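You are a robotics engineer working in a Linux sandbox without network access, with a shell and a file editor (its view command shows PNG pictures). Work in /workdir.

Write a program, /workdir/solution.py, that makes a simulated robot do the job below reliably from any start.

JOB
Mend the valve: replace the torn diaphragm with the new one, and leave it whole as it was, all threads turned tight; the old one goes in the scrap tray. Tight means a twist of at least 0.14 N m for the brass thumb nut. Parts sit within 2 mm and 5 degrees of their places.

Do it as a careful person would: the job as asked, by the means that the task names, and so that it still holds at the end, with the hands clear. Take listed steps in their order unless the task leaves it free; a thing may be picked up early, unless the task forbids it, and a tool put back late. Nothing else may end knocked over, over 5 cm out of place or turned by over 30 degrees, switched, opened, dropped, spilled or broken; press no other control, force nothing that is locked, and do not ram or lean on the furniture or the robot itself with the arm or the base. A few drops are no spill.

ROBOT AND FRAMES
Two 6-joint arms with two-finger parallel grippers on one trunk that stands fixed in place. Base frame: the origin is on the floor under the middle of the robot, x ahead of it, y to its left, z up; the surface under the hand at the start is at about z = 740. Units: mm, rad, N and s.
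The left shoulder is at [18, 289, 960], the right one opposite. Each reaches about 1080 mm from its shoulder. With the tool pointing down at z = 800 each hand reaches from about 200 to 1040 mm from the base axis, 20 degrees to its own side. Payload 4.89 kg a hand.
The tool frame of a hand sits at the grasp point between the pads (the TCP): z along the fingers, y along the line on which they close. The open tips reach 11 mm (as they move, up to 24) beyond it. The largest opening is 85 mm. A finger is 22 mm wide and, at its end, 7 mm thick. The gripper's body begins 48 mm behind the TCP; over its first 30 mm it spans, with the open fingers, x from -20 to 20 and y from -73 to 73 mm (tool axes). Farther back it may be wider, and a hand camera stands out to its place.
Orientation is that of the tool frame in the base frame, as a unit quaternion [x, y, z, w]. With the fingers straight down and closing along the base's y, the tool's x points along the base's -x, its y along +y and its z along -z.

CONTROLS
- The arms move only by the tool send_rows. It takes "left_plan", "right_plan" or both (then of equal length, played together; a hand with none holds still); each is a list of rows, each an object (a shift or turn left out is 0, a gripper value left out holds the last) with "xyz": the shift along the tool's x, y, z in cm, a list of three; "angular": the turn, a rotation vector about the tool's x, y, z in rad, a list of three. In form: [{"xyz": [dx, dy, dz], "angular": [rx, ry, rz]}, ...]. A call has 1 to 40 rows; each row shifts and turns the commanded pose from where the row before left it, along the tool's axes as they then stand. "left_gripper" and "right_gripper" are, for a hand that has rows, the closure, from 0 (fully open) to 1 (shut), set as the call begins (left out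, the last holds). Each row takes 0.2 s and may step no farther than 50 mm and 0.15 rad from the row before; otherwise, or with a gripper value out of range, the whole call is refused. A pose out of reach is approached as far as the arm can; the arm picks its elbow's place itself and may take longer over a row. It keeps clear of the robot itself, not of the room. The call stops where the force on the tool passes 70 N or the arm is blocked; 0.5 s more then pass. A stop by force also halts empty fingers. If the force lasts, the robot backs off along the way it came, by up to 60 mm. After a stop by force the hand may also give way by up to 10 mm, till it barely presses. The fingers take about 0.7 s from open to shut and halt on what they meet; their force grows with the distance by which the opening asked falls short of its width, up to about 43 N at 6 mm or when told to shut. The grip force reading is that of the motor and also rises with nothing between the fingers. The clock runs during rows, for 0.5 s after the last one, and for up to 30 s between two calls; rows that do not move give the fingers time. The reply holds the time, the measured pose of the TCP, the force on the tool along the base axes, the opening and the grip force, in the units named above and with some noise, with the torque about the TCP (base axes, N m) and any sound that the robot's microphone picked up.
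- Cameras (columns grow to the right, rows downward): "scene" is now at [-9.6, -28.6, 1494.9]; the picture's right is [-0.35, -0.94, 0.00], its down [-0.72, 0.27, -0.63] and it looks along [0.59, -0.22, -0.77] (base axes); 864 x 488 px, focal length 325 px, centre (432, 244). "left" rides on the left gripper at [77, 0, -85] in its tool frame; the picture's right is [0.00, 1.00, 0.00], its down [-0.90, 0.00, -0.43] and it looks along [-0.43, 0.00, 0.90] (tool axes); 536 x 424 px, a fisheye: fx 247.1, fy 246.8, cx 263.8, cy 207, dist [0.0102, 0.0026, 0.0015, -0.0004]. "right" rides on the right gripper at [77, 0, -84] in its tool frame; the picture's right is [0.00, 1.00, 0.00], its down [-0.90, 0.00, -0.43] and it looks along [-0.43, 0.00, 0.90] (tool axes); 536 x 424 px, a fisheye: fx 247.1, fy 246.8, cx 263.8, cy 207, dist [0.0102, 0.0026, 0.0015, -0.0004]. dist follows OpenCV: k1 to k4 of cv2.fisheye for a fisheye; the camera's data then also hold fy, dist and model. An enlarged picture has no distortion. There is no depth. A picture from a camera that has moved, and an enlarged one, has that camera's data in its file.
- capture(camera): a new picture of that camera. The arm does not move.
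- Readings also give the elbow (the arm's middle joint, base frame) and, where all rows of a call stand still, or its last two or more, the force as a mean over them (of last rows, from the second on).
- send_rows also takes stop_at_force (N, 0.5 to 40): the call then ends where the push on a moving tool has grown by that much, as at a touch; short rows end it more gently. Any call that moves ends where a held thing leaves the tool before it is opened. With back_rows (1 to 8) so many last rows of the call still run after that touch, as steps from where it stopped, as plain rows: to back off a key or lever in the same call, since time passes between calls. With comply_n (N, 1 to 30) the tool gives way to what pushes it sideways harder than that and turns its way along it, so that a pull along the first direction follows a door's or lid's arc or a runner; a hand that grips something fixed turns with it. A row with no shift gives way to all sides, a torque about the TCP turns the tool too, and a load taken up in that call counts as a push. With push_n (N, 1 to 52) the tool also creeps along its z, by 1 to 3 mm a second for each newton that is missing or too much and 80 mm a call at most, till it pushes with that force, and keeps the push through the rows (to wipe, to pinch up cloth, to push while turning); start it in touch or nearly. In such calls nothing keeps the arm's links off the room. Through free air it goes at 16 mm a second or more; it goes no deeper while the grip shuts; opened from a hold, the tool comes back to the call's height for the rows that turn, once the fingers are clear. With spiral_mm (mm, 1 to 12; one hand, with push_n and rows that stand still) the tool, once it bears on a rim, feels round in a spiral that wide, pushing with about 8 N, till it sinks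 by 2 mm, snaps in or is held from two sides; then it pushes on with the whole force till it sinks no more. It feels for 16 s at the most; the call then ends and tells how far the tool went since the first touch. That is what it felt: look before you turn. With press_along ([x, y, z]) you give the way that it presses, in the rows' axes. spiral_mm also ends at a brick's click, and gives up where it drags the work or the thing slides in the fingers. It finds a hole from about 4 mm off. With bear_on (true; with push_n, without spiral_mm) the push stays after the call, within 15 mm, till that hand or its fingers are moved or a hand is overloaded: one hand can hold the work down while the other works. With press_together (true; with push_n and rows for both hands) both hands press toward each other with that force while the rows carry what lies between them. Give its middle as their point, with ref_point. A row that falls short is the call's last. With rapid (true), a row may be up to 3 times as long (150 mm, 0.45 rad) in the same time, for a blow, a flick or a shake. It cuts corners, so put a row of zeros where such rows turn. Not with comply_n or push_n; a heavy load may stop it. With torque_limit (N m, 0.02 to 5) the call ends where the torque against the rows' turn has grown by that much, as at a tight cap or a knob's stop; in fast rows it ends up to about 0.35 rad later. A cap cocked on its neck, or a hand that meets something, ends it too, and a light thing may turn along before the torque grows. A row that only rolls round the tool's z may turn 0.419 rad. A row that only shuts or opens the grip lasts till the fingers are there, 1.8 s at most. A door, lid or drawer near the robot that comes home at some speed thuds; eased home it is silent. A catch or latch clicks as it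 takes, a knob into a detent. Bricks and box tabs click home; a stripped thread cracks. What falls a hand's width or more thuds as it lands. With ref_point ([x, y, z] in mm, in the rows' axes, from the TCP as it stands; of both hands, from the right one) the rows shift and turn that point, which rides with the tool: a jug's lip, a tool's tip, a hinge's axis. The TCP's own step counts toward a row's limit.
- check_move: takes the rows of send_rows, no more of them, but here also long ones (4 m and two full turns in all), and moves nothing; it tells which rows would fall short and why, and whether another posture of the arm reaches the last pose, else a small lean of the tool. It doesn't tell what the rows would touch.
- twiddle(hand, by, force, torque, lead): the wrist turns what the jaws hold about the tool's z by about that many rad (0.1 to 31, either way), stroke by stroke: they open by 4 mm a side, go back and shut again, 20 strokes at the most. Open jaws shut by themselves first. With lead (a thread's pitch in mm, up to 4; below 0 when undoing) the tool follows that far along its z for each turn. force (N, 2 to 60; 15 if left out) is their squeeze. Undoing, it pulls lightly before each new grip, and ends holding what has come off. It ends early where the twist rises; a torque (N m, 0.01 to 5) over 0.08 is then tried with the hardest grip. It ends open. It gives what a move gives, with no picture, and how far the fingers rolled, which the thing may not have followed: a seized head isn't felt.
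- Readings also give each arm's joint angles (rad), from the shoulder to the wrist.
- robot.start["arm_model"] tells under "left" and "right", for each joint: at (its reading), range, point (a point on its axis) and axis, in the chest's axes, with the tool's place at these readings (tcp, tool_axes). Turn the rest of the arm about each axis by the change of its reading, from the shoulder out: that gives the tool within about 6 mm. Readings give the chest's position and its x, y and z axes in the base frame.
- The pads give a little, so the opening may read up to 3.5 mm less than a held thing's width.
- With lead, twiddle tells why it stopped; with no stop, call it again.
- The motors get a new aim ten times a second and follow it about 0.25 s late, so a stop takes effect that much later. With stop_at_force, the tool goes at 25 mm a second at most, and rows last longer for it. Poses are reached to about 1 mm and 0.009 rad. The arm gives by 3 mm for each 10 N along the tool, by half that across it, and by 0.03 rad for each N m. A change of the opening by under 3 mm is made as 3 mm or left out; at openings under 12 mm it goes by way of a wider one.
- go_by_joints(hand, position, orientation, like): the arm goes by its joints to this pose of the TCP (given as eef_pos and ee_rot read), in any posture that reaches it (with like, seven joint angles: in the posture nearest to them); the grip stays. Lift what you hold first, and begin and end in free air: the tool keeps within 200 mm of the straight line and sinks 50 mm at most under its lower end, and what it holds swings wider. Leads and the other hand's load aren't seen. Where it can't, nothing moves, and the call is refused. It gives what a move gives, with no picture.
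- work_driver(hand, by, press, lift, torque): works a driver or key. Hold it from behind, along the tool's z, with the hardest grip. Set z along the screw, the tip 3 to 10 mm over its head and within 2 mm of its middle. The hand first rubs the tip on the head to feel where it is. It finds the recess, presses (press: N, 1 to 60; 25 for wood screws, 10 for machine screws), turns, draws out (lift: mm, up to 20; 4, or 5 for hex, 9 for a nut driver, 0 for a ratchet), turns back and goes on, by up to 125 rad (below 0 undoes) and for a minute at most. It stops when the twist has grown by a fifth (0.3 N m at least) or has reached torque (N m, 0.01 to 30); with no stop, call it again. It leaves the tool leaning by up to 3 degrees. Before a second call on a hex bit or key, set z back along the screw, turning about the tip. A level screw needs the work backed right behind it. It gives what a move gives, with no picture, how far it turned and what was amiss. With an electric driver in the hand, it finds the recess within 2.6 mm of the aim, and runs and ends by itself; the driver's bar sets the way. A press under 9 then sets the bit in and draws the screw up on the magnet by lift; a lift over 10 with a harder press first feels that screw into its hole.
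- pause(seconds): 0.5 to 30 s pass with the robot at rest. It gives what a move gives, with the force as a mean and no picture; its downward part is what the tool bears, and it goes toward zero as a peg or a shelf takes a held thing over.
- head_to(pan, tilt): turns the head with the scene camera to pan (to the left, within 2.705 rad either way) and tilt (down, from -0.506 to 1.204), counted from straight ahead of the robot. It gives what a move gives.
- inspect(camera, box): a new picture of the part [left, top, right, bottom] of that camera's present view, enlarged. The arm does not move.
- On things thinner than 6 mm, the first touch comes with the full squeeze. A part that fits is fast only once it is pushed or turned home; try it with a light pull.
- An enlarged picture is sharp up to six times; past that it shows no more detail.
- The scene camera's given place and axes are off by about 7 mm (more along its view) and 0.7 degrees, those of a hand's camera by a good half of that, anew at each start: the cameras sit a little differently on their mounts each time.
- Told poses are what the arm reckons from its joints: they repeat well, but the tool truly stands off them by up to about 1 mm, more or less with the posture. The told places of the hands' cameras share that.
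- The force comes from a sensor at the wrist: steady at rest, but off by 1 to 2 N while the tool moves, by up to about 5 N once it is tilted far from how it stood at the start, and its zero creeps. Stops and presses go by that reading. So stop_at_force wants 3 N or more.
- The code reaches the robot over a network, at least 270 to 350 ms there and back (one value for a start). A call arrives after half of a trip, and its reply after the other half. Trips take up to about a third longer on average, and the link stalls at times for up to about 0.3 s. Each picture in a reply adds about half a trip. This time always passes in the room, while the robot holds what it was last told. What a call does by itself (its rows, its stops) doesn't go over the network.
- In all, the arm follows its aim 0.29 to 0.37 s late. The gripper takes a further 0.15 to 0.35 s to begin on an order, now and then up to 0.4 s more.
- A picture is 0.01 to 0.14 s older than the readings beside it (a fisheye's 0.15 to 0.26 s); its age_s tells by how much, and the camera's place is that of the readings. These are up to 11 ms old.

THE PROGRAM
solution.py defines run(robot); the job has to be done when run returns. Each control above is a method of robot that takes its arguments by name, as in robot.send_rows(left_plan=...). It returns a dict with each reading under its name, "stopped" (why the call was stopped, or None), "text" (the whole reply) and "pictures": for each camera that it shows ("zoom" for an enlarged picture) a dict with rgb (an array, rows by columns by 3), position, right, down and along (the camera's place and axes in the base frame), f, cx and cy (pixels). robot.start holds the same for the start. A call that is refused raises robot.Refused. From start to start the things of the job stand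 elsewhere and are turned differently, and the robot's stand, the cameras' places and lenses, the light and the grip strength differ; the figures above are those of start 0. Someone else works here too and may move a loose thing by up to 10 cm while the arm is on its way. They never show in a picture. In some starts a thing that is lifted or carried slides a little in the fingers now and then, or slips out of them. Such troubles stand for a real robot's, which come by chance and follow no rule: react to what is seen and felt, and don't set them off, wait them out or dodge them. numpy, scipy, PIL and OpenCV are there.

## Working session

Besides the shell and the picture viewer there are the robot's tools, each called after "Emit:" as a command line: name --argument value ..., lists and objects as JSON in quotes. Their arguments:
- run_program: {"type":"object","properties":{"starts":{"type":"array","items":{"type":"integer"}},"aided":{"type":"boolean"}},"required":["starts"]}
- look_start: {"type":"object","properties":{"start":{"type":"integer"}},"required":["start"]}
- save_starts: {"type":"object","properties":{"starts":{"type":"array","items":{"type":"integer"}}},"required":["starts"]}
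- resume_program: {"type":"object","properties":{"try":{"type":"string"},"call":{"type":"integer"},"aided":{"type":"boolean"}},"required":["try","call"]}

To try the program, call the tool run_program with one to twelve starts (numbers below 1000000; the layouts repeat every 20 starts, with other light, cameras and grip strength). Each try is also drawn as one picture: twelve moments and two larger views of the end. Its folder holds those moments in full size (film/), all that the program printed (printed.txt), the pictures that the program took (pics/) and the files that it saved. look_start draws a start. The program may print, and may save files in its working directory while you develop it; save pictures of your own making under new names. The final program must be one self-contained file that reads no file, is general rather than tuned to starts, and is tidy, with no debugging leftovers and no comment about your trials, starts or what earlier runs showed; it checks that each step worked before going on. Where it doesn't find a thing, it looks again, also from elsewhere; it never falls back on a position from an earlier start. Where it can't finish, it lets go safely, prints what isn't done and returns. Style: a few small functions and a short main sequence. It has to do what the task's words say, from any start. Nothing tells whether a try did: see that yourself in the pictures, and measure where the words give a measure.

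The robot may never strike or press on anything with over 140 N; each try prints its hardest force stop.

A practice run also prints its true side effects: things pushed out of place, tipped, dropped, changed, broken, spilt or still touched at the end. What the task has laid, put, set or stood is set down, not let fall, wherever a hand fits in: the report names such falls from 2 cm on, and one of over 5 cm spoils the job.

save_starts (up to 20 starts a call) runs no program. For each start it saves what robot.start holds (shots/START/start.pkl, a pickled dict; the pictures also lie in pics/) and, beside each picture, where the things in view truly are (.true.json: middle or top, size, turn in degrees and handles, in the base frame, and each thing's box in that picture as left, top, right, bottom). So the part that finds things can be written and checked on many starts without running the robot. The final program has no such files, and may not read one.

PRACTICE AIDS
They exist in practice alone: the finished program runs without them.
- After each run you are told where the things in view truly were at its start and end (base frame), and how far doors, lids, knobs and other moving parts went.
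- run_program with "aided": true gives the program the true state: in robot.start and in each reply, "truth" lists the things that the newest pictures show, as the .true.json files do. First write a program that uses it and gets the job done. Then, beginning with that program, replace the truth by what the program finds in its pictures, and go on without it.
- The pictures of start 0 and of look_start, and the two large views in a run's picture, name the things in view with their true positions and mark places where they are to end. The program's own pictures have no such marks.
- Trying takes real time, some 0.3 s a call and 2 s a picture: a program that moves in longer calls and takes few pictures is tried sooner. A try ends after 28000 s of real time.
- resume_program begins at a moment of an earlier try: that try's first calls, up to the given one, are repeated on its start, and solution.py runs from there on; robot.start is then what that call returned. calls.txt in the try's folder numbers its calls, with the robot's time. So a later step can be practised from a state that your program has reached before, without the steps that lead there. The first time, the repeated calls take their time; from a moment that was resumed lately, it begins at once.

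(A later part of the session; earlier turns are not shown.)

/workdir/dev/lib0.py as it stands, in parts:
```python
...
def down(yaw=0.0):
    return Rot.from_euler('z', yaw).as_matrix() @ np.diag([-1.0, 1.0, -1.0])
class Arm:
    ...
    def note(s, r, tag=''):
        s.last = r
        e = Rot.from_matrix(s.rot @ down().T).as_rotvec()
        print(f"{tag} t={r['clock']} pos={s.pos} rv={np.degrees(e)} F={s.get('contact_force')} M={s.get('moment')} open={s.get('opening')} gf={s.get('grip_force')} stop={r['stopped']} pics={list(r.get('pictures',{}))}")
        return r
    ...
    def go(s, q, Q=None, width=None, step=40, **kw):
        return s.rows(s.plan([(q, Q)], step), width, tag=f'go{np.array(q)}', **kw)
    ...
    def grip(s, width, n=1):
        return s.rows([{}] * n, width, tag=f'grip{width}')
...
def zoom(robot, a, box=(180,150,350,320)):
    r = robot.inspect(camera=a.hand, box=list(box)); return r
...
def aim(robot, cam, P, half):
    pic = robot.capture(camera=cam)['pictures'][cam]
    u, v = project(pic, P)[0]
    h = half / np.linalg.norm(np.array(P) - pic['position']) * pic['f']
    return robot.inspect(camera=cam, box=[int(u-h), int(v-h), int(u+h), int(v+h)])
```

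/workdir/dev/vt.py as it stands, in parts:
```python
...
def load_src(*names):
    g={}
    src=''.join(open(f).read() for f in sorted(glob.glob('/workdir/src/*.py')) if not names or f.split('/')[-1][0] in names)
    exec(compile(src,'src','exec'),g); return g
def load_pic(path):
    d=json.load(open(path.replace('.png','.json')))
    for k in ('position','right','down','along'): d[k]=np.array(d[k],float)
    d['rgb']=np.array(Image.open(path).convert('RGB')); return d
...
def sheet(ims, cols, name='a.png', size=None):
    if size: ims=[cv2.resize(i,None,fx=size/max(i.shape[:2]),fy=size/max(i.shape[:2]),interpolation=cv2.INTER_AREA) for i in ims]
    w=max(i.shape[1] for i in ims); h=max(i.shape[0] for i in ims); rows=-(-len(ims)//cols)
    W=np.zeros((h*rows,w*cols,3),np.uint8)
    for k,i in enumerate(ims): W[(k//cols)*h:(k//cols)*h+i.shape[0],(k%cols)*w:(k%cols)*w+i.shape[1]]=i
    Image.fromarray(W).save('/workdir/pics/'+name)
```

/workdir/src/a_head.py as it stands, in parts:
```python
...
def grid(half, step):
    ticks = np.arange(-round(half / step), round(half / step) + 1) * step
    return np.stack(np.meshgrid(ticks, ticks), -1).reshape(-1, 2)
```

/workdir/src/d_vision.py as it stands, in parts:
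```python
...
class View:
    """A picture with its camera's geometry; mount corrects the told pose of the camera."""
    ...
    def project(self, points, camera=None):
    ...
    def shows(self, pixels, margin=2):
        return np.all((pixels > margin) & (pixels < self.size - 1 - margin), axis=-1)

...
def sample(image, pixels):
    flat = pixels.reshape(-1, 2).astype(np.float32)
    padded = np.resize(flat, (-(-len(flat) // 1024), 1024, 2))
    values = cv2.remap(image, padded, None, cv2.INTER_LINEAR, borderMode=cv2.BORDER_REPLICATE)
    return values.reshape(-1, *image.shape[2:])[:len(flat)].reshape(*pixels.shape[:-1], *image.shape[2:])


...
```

View /workdir/pics/a.png

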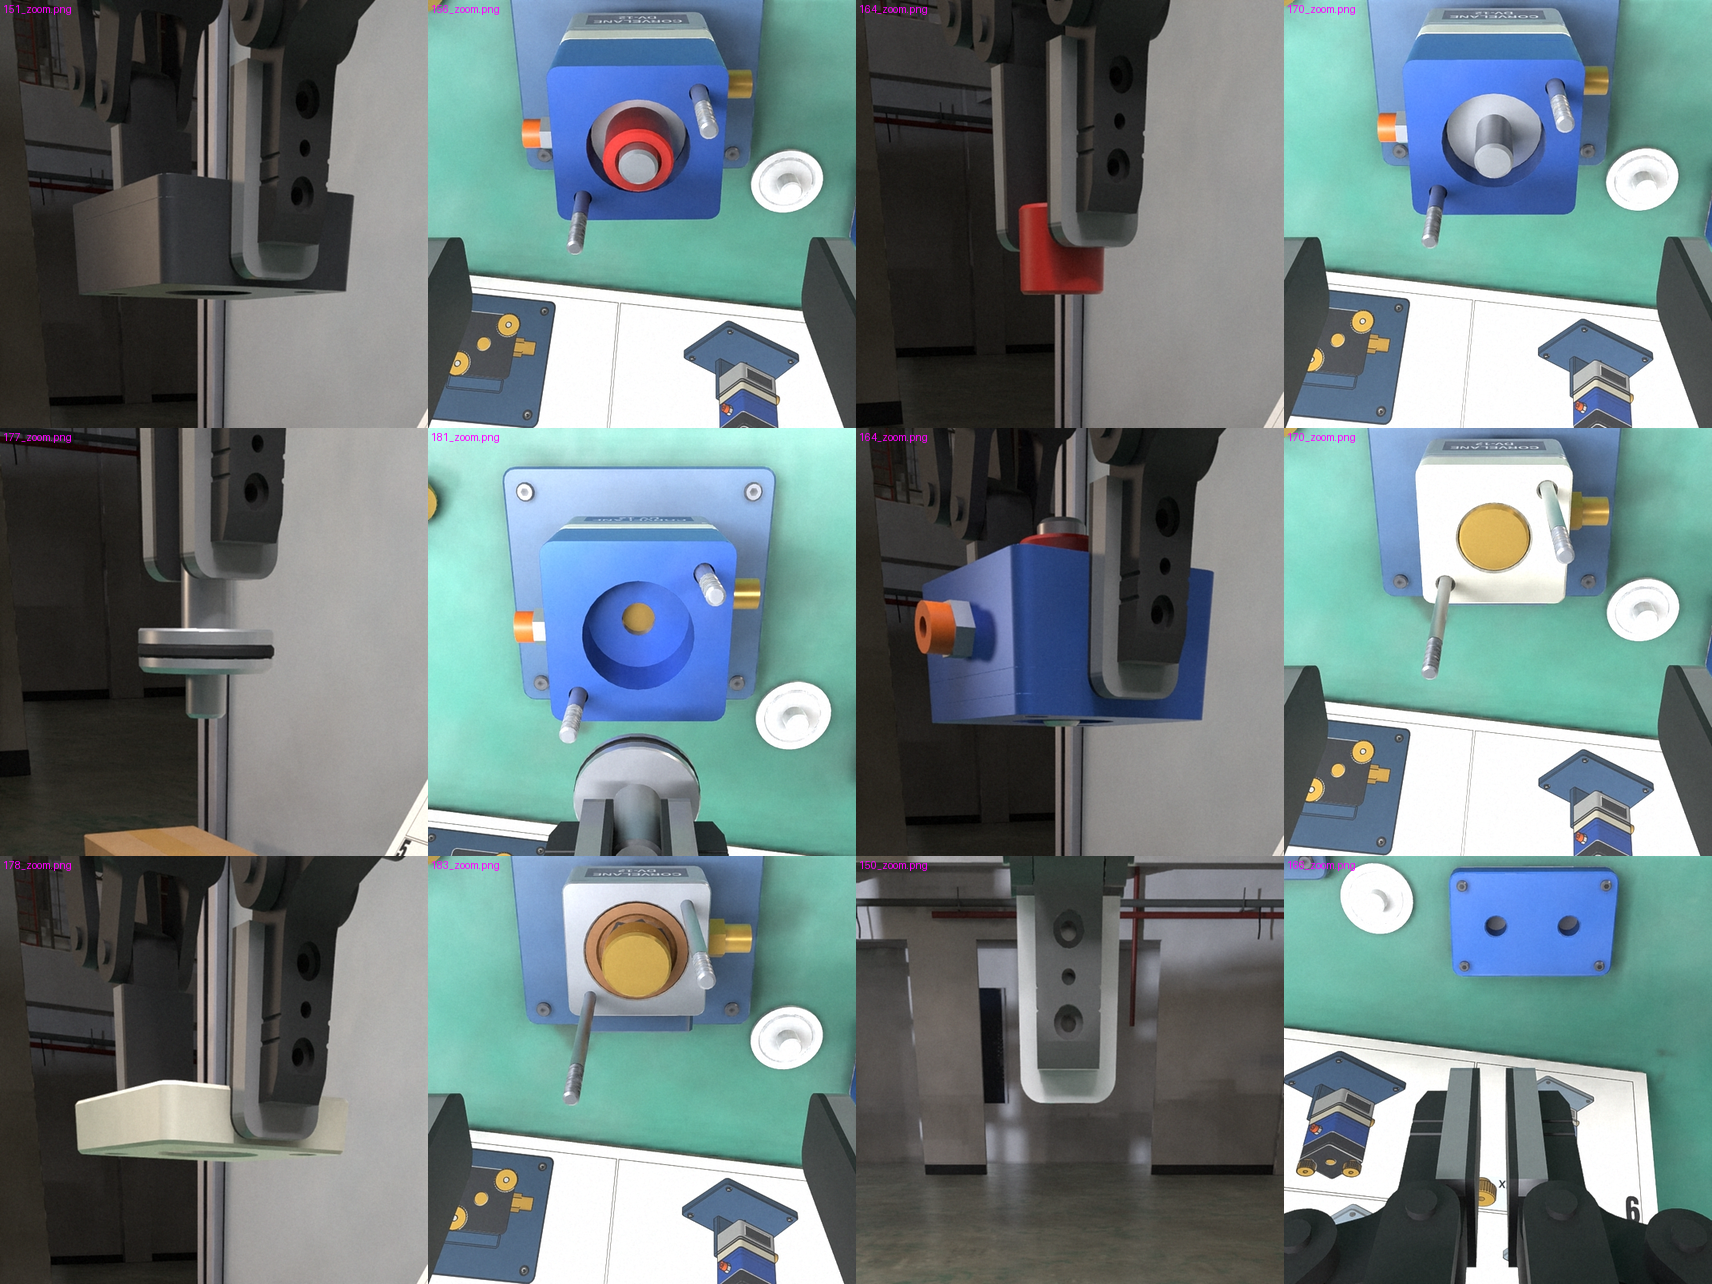

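```bash
cd /workdir; cat dev/e6.py | head -50; python3 - <<'E'
import pickle,numpy as np
np.set_printoptions(precision=2, suppress=True)
s=pickle.load(open('shots/0/start.pkl','rb'))
print(s.keys()); print(s['arm_model']['left']); print({k:v for k,v in s['pictures']['left'].items() if k!='rgb'})
E
```

```text
def run(robot):
    a = Arm(robot, 'left')
    a.note = lambda r, tag='': (setattr(a,'last',r), r)[1]
    def dia(r):
        for t in r.get('truth',[]):
            if t['name']=='new diaphragm': return t
    home = np.array([400.,150])
    t = dia(robot.start)
    for k in range(8):
        c = np.array(t['centre'])
        a.path([([*a.pos[:2],930],down(0)),([*c[:2],930],down(0))], width=24)
        t = dia(robot.capture(camera='left')); c2 = np.array(t['centre'])
        if np.linalg.norm(c2-c)>3: print('moved', c, c2)
        if t['tilt']>10: print('tilted', t, '\n'*600); return
        c = c2
        a.path([([*c[:2],930],down(0)),([*c[:2],768],down(0))])
        a.grip(0)
        out=[]
        for q in ([*c[:2],930],[*(home+[0,60*(k%2)]),930],[*(home+[0,60*(k%2)]),778]):
            r=a.go(q, down(0), step=25)
            t=dia(r)
            t=t or {'centre':[0,0,0],'tilt':-1}
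            out.append(f"{np.round(np.array(t['centre'])-a.pos)} tilt{t['tilt']} o{a.get('opening')} g{a.get('grip_force')} {(r['stopped'] or '')[:60]}")
            if 'sound' in r['text'] or r['stopped']: print([l for l in r['text'].split('\n') if not l.startswith(('left','right','chest','head'))], list(r.keys())[-6:])
        print(k, r['clock'], ' | '.join(out))
        touch(a, 14); a.grip(24)
        t = dia(robot.capture(camera='left'))
        if t is None: print('gone'); return
    print('\n'*600)
dict_keys(['stopped', 'text', 'clock', 'left_eef_pos', 'left_ee_rot', 'left_contact_force', 'left_moment', 'left_opening', 'left_grip_force', 'left_joint angles', 'left_elbow', 'right_eef_pos', 'right_ee_rot', 'right_contact_force', 'right_moment', 'right_opening', 'right_grip_force', 'right_joint angles', 'right_elbow', 'chest position', 'chest axes', 'head pan, tilt', 'pictures', 'arm_model'])
{'at': [0.31276, 0.14957, 0.00017, 1.43867, 1.58877, 1.57027, 0.31241], 'range': [[-2.96706, 2.96706], [-1.65806, 1.95477], [0.0, 0.0], [0.03491, 2.86234], [-1.15192, 4.76475], [-2.96706, 2.96706], [-3.05433, 3.05433]], 'point': [[60.0, 420.0, 0.0], [17.5, 288.7, 0.0], [17.5, 288.7, 0.0], [118.1, 393.9, 420.3], [491.0, 273.3, 413.4], [451.9, 152.4, 413.4], [547.1, 121.6, 313.5]], 'axis': [[0.0, 0.0, -1.0], [0.3077, 0.9515, 0.0], [0.0, 0.0, 0.0], [0.3077, 0.9515, 0.0], [-0.3077, -0.9515, 0.0], [0.9515, -0.3077, 0.0006], [-0.0004, 0.0006, 1.0]], 'slides': [False, False, False, False, False, False, False], 'tcp': [547.2, 121.5, 171.4], 'tool_axes': [[-1.0, 0.0003, -0.0004], [0.0003, 1.0, -0.0006], [0.0004, -0.0006, -1.0]]}
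{'position': array([ 469.9,  121.3, 1216.4]), 'right': array([-0.,  1.,  0.]), 'down': array([0.9 , 0.  , 0.43]), 'along': array([ 0.43,  0.  , -0.9 ]), 'f': 247.1, 'cx': 263.8, 'cy': 207.0, 'fy': 246.8, 'dist': array([ 0.01,  0.  ,  0.  , -0.  ]), 'model': 'fisheye', 'age_s': 0.184}
```

```bash
cd /workdir; head -30 dev/e4.py; python3 - <<'E'
import pickle,numpy as np, json
s=pickle.load(open('shots/0/start.pkl','rb'))
print(s['arm_model']['right']); print([s['pictures']['left'][k].tolist() for k in ('right','down','along')])
print(json.load(open('runs/006_start0/pics/149_right.json')))
E
```

```text
def run(robot):
    a = Arm(robot, 'left'); b = Arm(robot,'right')
    z = np.array([0.5, 0.85, -0.1]); z/=np.linalg.norm(z); y = np.cross(z,[0,0,1.]); y/=np.linalg.norm(y); x = np.cross(y,z)
    R = np.c_[x,y,z]
    b.note(robot.go_by_joints(hand='right', position=[480,-200,930], orientation=Rot.from_matrix(R).as_quat().tolist()))
    seen=set()
    def new(r):
        for t in r['truth']:
            k=(t['name'],tuple(t.get('centre',[])))
            if k not in seen and 'scrap' not in t['name']:
                seen.add(k); print('    ', t['name'], t.get('centre'), t['size'], t['yaw'], t.get('tilt'), t.get('foot_top_z'))
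    def take(name, zg, wo, wc, park, foot, yaw=0):
        print('==',name)
        a.go([570,-50,930], down(yaw), width=wo)
        a.go([570,-50,zg], down(yaw), step=20)
        a.grip(wc)
        a.go([570,-50,zg+75], down(yaw), step=8)
        a.go([570,-50,1050], down(0))
        new(aim(robot,'right',[570,-50,1050-(zg-foot)+10],45))
        if park is None: return
        a.path([([*park,960],down(0)),([*park,740+zg-foot+10],down(0))])
        touch(a,20); a.grip(wo)
        a.path([([*park,930],down(0)),([570,-50,930],down(0))], width=75)
        new(zoom(robot,a))
    take('cover', 874, 75, 50, (430,160), 852)
    take('sleeve', 877, 34, 16, (420,60), 843)
    take('piston', 877, 24, 5, None, 824)
    new(robot.inspect(camera='left', box=[180,200,350,370]))
    a.go([600,-50,930],down(0))
    new(zoom(robot,a,(180,90,350,260)))
{'at': [-0.0459, 0.04747, 0.0, 1.54374, 1.59209, 1.57115, -0.04608], 'range': [[-2.96706, 2.96706], [-1.65806, 1.95477], [0.0, 0.0], [0.03491, 2.86234], [-1.15192, 4.76475], [-2.96706, 2.96706], [-3.05433, 3.05433]], 'point': [[60.0, -420.0, 0.0], [66.3, -282.1, 0.0], [66.3, -282.1, 0.0], [80.5, -413.9, 424.5], [472.0, -431.9, 416.5], [477.8, -305.1, 416.5], [577.8, -309.7, 316.6]], 'axis': [[0.0, 0.0, 1.0], [0.0459, 0.9989, 0.0], [0.0, 0.0, 0.0], [0.0459, 0.9989, 0.0], [-0.0459, -0.9989, 0.0], [-0.9989, 0.0459, -0.0008], [0.0008, -0.0003, -1.0]], 'slides': [False, False, False, False, False, False, False], 'tcp': [577.9, -309.7, 174.5], 'tool_axes': [[-1.0, -0.0001, -0.0008], [-0.0001, 1.0, -0.0003], [0.0008, -0.0003, -1.0]]}
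[[-0.0006, 1.0, 0.0001], [0.9025, 0.0005, 0.4307], [0.4307, 0.0003, -0.9025]]
{'position': [570.2, -294.9, 1015.7], 'right': [1.0, 0.0034, -0.0007], 'down': [0.0013, -0.5194, -0.8546], 'along': [-0.0033, 0.8546, -0.5194], 'f': 247.1, 'cx': 263.8, 'cy': 207.0, 'fy': 246.8, 'dist': [0.0102, 0.0026, 0.0015, -0.0004], 'model': 'fisheye', 'age_s': 0.231}
```

```bash
cd /workdir; cat > dev/e10.py <<'E'
def run(robot):
    a = Arm(robot, 'left'); b = Arm(robot,'right')
    a.note = lambda r, tag='': (setattr(a,'last',r), r)[1]
    b.note = lambda r, tag='': (setattr(b,'last',r), r)[1]
    z = np.array([0., 0.9, 0.43]); z/=np.linalg.norm(z); y = np.cross(z,[0,0,1.]); y/=np.linalg.norm(y); x = np.cross(y,z)
    if x[2]<0: x,y=-x,-y
    R = np.c_[x,y,z]
    b.note(robot.go_by_joints(hand='right', position=[430,-200,1000], orientation=Rot.from_matrix(R).as_quat().tolist()))
    print(b.pos)
    for yaw,w in ((0,30),(np.pi/2,30),(np.pi/2,75)):
        a.go([430,150,1000],down(yaw),width=w); a.grip(w)
        aim(robot,'right',[430,150,1090],130); print(a.pos)
    a.go([500,400,1100],down(0))
    z = np.array([0., 0.97, -0.2]); z/=np.linalg.norm(z); y = np.cross(z,[0,0,1.]); y/=np.linalg.norm(y); x = np.cross(y,z)
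    if x[2]<0: x,y=-x,-y
    R = np.c_[x,y,z]
    b.note(robot.go_by_joints(hand='right', position=[510,-200,880], orientation=Rot.from_matrix(R).as_quat().tolist()))
    aim(robot,'right',[570,-50,810],90)
    a.go([520,150,900],down(0))
    aim(robot,'left',[570,-50,810],90)
    a.go([420,-20,830],down(0)@Rot.from_rotvec([0,-0.5,0]).as_matrix())
    aim(robot,'left',[570,-50,810],90)
    print('\n'*1500)
E
cat dev/lib0.py dev/e10.py > solution.py; python3 -m py_compile solution.py; python3 - <<'E'
import pickle
for k in range(0,20,3):
    s=pickle.load(open(f'/workdir/shots/{k}/start.pkl','rb')); print(s['chest position'], s['arm_model']['left']['point'][0], s['left_eef_pos'], s['right_eef_pos'], s['head pan, tilt'])
E
```

```text
[0.0, -0.1, 960.1] [60.0, 420.0, 0.0] [547.3, 121.4, 1131.5] [577.8, -309.7, 1134.6] [-0.358, 0.885]
[0.1, -0.1, 960.0] [60.0, 420.0, 0.0] [587.5, 218.1, 1113.9] [498.6, -256.8, 1146.7] [-0.101, 0.791]
[-0.0, -0.2, 959.9] [60.0, 420.0, 0.0] [593.6, 281.2, 1140.5] [530.6, -180.6, 1109.1] [-0.159, 0.878]
[-0.0, -0.1, 959.9] [60.0, 420.0, 0.0] [565.9, 219.3, 1160.9] [514.3, -221.7, 1095.2] [-0.105, 0.805]
[0.2, 0.0, 960.0] [60.0, 420.0, 0.0] [574.2, 402.2, 1087.8] [540.9, -145.3, 1165.3] [0.028, 0.808]
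[-0.0, -0.0, 960.0] [60.0, 420.0, 0.0] [573.9, 321.1, 1097.9] [554.0, -272.2, 1108.3] [-0.143, 0.822]
[0.1, -0.2, 959.9] [60.0, 420.0, 0.0] [516.2, 318.6, 1075.9] [542.6, -138.5, 1088.2] [0.007, 0.768]
```

Emit:
run_program --starts '[0]' --aided true

```text
start 0: the program crashed; ended at 0 s after 1 calls; force stops 0; side effects: none; picture: runs/014_start0/film.png
truly, at the start (base frame, mm): new diaphragm middle [648.0, 33.0, 747.0], turned 39.0 degrees; guide plate middle [570.0, -50.0, 816.0], turned -90.0 degrees; air cylinder middle [570.0, -56.0, 837.0], turned -90.0 degrees; valve cover middle [570.0, -50.0, 862.0], turned -90.0 degrees; brass thumb nut middle [551.0, -31.0, 879.0], turned -90.0 degrees; brass thumb nut middle [589.0, -69.0, 879.0], turned -90.0 degrees; scrap top [620.0, -350.0, 744.0], turned -90.0 degrees; scrap tray middle [620.0, -350.0, 757.0], turned -90.0 degrees; leaflet middle [826.0, -26.0, 873.0], turned -98.0 degrees
truly, at the end (base frame, mm): new diaphragm middle [648.0, 33.0, 747.0], turned 39.0 degrees; guide plate middle [570.0, -50.0, 816.0], turned -90.0 degrees; air cylinder middle [570.0, -56.0, 837.0], turned -90.0 degrees; valve cover middle [570.0, -50.0, 862.0], turned -90.0 degrees; brass thumb nut middle [551.0, -31.0, 879.0], turned -90.0 degrees; brass thumb nut middle [589.0, -69.0, 879.0], turned -90.0 degrees; scrap top [620.0, -350.0, 744.0], turned -90.0 degrees; scrap tray middle [620.0, -350.0, 757.0], turned -90.0 degrees; leaflet middle [826.0, -26.0, 873.0], turned -98.0 degrees
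Traceback (most recent call last):
  File "solution.py", line 78, in run
    b.note(robot.go_by_joints(hand='right', position=[430,-200,1000], orientation=Rot.from_matrix(R).as_quat().tolist()))
           ~~~~~~~~~~~~~~~~~~^^^^^^^^^^^^^^^^^^^^^^^^^^^^^^^^^^^^^^^^^^^^^^^^^^^^^^^^^^^^^^^^^^^^^^^^^^^^^^^^^^^^^^^^^^^
Refused: it found no way there; nothing moved
```

```bash
cd /workdir; python3 - <<'E'
s=open('dev/e10.py').read()
s=s.replace("z = np.array([0., 0.9, 0.43])","z = np.array([0., 1.0, 0.0])").replace("position=[430,-200,1000]","position=[480,-200,1050]").replace("a.go([430,150,1000]","a.go([480,150,950]").replace("[430,150,1090]","[480,150,1040]")
open('dev/e10.py','w').write(s)
E
cat dev/lib0.py dev/e10.py > solution.py; python3 -m py_compile solution.py
```

```text
(no output)
```

Emit:
run_program --starts '[0]' --aided true

```text
start 0: the program ran to its end; ended at 29 s after 23 calls; force stops 0; side effects: none; picture: runs/015_start0/film.png
truly, at the start (base frame, mm): new diaphragm middle [648.0, 33.0, 747.0], turned 39.0 degrees; guide plate middle [570.0, -50.0, 816.0], turned -90.0 degrees; air cylinder middle [570.0, -56.0, 837.0], turned -90.0 degrees; valve cover middle [570.0, -50.0, 862.0], turned -90.0 degrees; brass thumb nut middle [551.0, -31.0, 879.0], turned -90.0 degrees; brass thumb nut middle [589.0, -69.0, 879.0], turned -90.0 degrees; scrap top [620.0, -350.0, 744.0], turned -90.0 degrees; scrap tray middle [620.0, -350.0, 757.0], turned -90.0 degrees; leaflet middle [826.0, -26.0, 873.0], turned -98.0 degrees
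truly, at the end (base frame, mm): new diaphragm middle [648.0, 33.0, 747.0], turned 39.0 degrees; guide plate middle [570.0, -50.0, 816.0], turned -90.0 degrees; air cylinder middle [570.0, -56.0, 837.0], turned -90.0 degrees; valve cover middle [570.0, -50.0, 862.0], turned -90.0 degrees; brass thumb nut middle [551.0, -31.0, 879.0], turned -90.0 degrees; brass thumb nut middle [589.0, -69.0, 879.0], turned -90.0 degrees; scrap tray middle [620.0, -350.0, 757.0], turned -90.0 degrees; leaflet middle [826.0, -26.0, 873.0], turned -98.0 degrees
[ 480.5 -199.8 1050. ]
[479.4 149.9 950.3]
[480.3 149.8 950. ]
[479.3 150.1 950.1]
```

```bash
cd /workdir; ls runs/015_start0/pics | grep zoom.png; cat > dev/t2.py <<'E'
from vt import *
G=load_src(); globals().update(G)
fs=sorted(glob.glob('/workdir/runs/015_start0/pics/*zoom.png'))
ims=[]
for f in fs[:3]:
    v=View(load_pic(f))
    X,Z=np.meshgrid(np.arange(-130,130,.5),np.arange(220,-40,-.5))
    P=np.stack([480+X,np.full_like(X,150),950+Z],-1)
    im=np.clip(sample(v.picture['rgb'].astype(np.float32),v.project(P))*1.8,0,255).astype(np.uint8).copy()
    for k in range(-120,130,20):
        cv2.line(im,((k+130)*2,0),((k+130)*2,520),(255,255,0) if k==0 else (0,160,160),1); cv2.putText(im,str(k),((k+130)*2-10,515),0,.35,(255,0,255))
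    for k in range(-20,220,20):
        cv2.line(im,(0,(220-k)*2),(520,(220-k)*2),(255,255,0) if k==0 else (0,160,160),1); cv2.putText(im,str(k),(0,(220-k)*2),0,.35,(255,0,255))
    ims.append(im)
ims+=[load_pic(f)['rgb'] for f in fs[3:]]
sheet(ims,3)
E
cd dev; python3 t2.py
```

```text
006_zoom.png
011_zoom.png
015_zoom.png
020_zoom.png
024_zoom.png
027_zoom.png
```

View /workdir/pics/a.png

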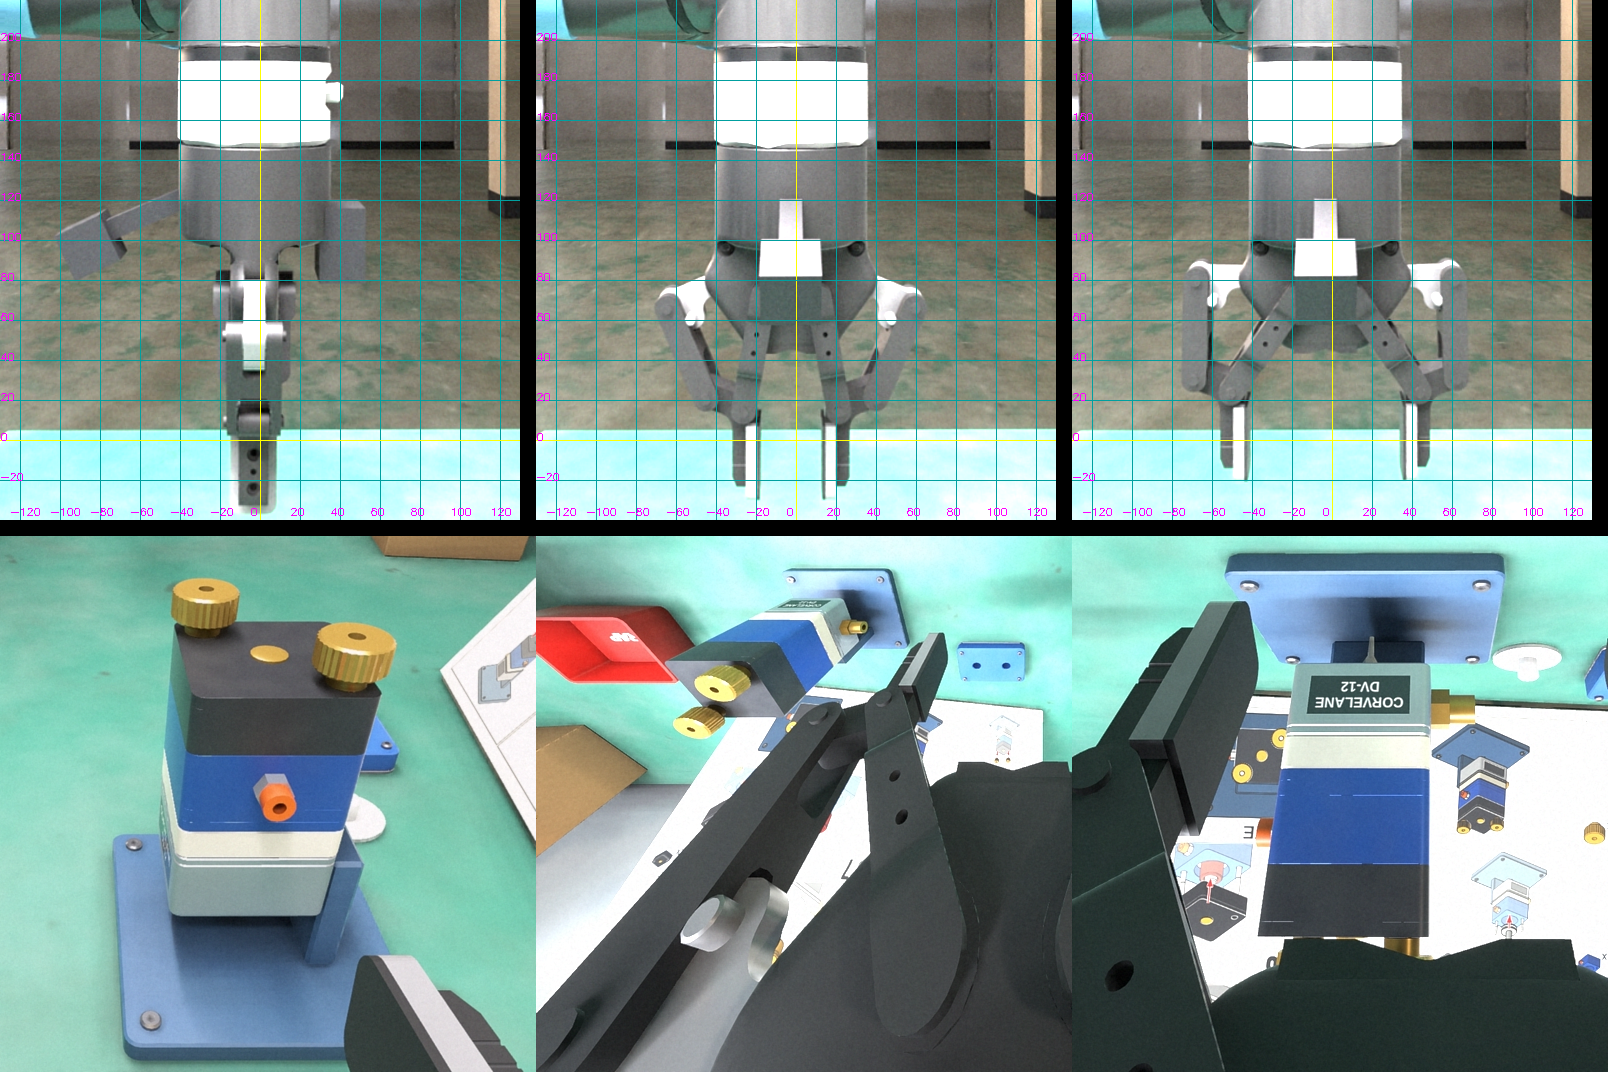

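```bash
cd /workdir
cat > dev/t3.py <<'E'
from vt import *
G=load_src(); globals().update(G)
import collections
S=collections.defaultdict(list)
for s in range(20):
    st=pickle.load(open(f'/workdir/shots/{s}/start.pkl','rb'))
    for cam in ('left','right'):
        tr={t['name']:t for t in json.load(open(f'/workdir/shots/{s}/pics/000_{cam}.true.json'))['things']}
        if 'valve cover' not in tr: continue
        v=View(st['pictures'][cam]); V=np.array(tr['valve cover']['centre']); 
        im=v.picture['rgb'].astype(np.float32)
        def med(P):
            px=v.project(np.array(P,float)); px=px[v.shows(px)]
            return np.median(sample(im,px),0) if len(px) else np.full(3,np.nan)
        g=grid(4,2); z=lambda c,zz:np.c_[g+np.array(c)[:2],np.full(len(g),zz)]
        row={'table':med(np.c_[grid(50,10)+V[:2]+[-140,0],np.full(121,740)]),'plate':med(z(V+[-44,0,0],750)),'cover':med(z(V+[12,12,0],872)),'nut':med(z(V+[-19,19,0],887))}
        if 'new diaphragm' in tr: row['white']=med(np.c_[grid(12,3)+tr['new diaphragm']['centre'][:2],np.full(81,744)])
        if cam=='left' or s%3==0: print(s,cam[0],' '.join(f"{k}={np.nan_to_num(x).astype(int)}" for k,x in row.items()))
E
cd dev; python3 t3.py
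```

```text
0 l table=[224 254 254] plate=[181 221 248] cover=[128 132 143] nut=[254 246 144] white=[254 254 254]
0 r table=[134 186 168] plate=[ 98 125 143] cover=[63 62 64] nut=[145 113  57] white=[205 194 190]
1 l table=[150 201 178] plate=[110 141 172] cover=[84 83 84] nut=[176 147  87] white=[253 254 254]
2 l table=[133 166 140] plate=[ 96 112 115] cover=[70 66 65] nut=[176 135  65] white=[225 220 207]
3 l table=[116 165 142] plate=[ 82 119 121] cover=[68 71 71] nut=[181 154  78] white=[218 231 215]
3 r table=[130 173 142] plate=[ 91 113 131] cover=[72 68 64] nut=[177 145  81] white=[253 251 231]
4 l table=[101 137 121] plate=[ 89 118 105] cover=[93 92 95] nut=[216 209 149] white=[181 176 167]
5 l table=[142 177 143] plate=[113 130 147] cover=[91 81 75] nut=[229 166  75] white=[254 253 244]
6 l table=[104 130 107] plate=[78 92 91] cover=[66 62 58] nut=[157 119  56] white=[209 196 179]
6 r table=[104 146 115] plate=[ 80 100 117] cover=[60 57 55] nut=[144 121  77] white=[242 231 208]
7 l table=[129 174 152] plate=[ 82 118 115] cover=[77 76 70] nut=[94 92 84] white=[227 231 225]
8 l table=[154 198 160] plate=[117 139 158] cover=[24 29 21] nut=[23 29 21] white=[248 253 245]
9 l table=[123 176 165] plate=[ 76 111 137] cover=[74 79 86] nut=[174 152  83] white=[225 244 254]
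9 r table=[123 177 154] plate=[ 95 126 158] cover=[76 76 77] nut=[173 155 133] white=[238 249 245]
10 l table=[137 173 144] plate=[ 91 121 121] cover=[83 78 72] nut=[196 151  69] white=[242 238 230]
11 l table=[132 162 126] plate=[ 90 108 108] cover=[89 72 57] nut=[194 144  63] white=[243 231 217]
12 l table=[162 199 166] plate=[120 137 152] cover=[93 85 81] nut=[232 178  89] white=[254 251 244]
12 r table=[159 203 168] plate=[115 138 154] cover=[87 80 75] nut=[210 156  71] white=[253 254 249]
13 l table=[121 144 119] plate=[ 91 105  95] cover=[74 65 62] nut=[176 128  58] white=[238 215 196]
14 l table=[117 158 132] plate=[102 117 134] cover=[80 79 76] nut=[138 116  63] white=[235 230 213]
15 l table=[120 158 125] plate=[ 80 101  92] cover=[71 67 61] nut=[176 134  57] white=[237 230 206]
15 r table=[106 143 109] plate=[74 91 99] cover=[67 59 49] nut=[158 118  54] white=[226 211 183]
16 l table=[136 166 138] plate=[108 120 130] cover=[76 69 65] nut=[180 137  65] white=[230 211 187]
17 l table=[111 159 145] plate=[ 92 119 127] cover=[65 70 73] nut=[173 151  82] white=[212 225 224]
18 l table=[127 164 138] plate=[100 121 143] cover=[73 68 62] nut=[28 25 22] white=[244 245 240]
18 r table=[107 143 118] plate=[ 87 107 127] cover=[65 62 58] nut=[164 131  64] white=[223 225 215]
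19 l table=[161 202 170] plate=[123 141 156] cover=[94 89 83] nut=[224 176  87] white=[251 251 248]
```

```bash
cd /workdir; cat > dev/t4.py <<'E'
from vt import *
COLOURS = {
    "green": ((105, 186), (0.1, 1), (0.15, 9)),
    "blue": ((192, 250), (0.17, 1), (0.15, 9)),
    "brass": ((33, 66), (0.3, 1), (0.2, 9)),
    "brown": ((12, 35), (0.3, 1), (0.2, 9)),
    "red": ((-20, 12), (0.4, 1), (0.2, 9)),
    "white": ((-20, 340), (0, 0.17), (0.95, 9)),
    "dark": ((-20, 340), (0, 0.3), (0, 0.7)),
    "grey": ((-20, 340), (0, 0.15), (0.5, 9)),
}
SHOW={'green':(0,120,0),'blue':(0,0,255),'brass':(255,220,0),'brown':(160,80,0),'red':(255,0,0),'white':(255,255,255),'dark':(50,50,50),'grey':(150,150,150)}
def labels(rgb):
    im=cv2.GaussianBlur(rgb.astype(np.float32),(0,0),0.8)
    r,g,b=im.transpose(2,0,1)
    mat=(g>1.15*r)&(g>1.02*b)&(g>50)&(g<250)
    ref=np.median(im[mat],0) if mat.sum()>500 else np.array([120,160,140.])
    h,s,v=cv2.cvtColor((im*np.array([.72,1,.865])/ref).astype(np.float32),cv2.COLOR_RGB2HSV).transpose(2,0,1)
    h=(h+20)%360-20
    out=np.full(rgb.shape,(255,0,255),np.uint8)
    for k in ('grey','dark','white','red','brown','brass','blue','green'):
        (a,b),(c,d),(e,f)=COLOURS[k]
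        out[(h>=a)&(h<=b)&(s>=c)&(s<=d)&(v>=e)&(v<=f)]=SHOW[k]
    return out
ims=[]
P=lambda s,c:pickle.load(open(f'/workdir/shots/{s}/start.pkl','rb'))['pictures'][c]['rgb']
L=[P(0,'left')[:,56:480],P(13,'left')[:,56:480],P(9,'right')[:,56:480],load_pic('/workdir/runs/008_start0/pics/183_zoom.png')['rgb'],load_pic('/workdir/runs/008_start0/pics/170_zoom.png')['rgb']]
for s in (4,29): L.append(pickle.load(open(f'/workdir/runs/011_start{s}/calib.pkl','rb'))[0]['zoom']['rgb'])
L.append(load_pic('/workdir/runs/015_start0/pics/020_zoom.png')['rgb'])
for i in L: ims+=[np.ascontiguousarray(i),labels(i)]
sheet(ims,4,size=380)
E
cd dev; python3 t4.py
```

```text
(no output)
```

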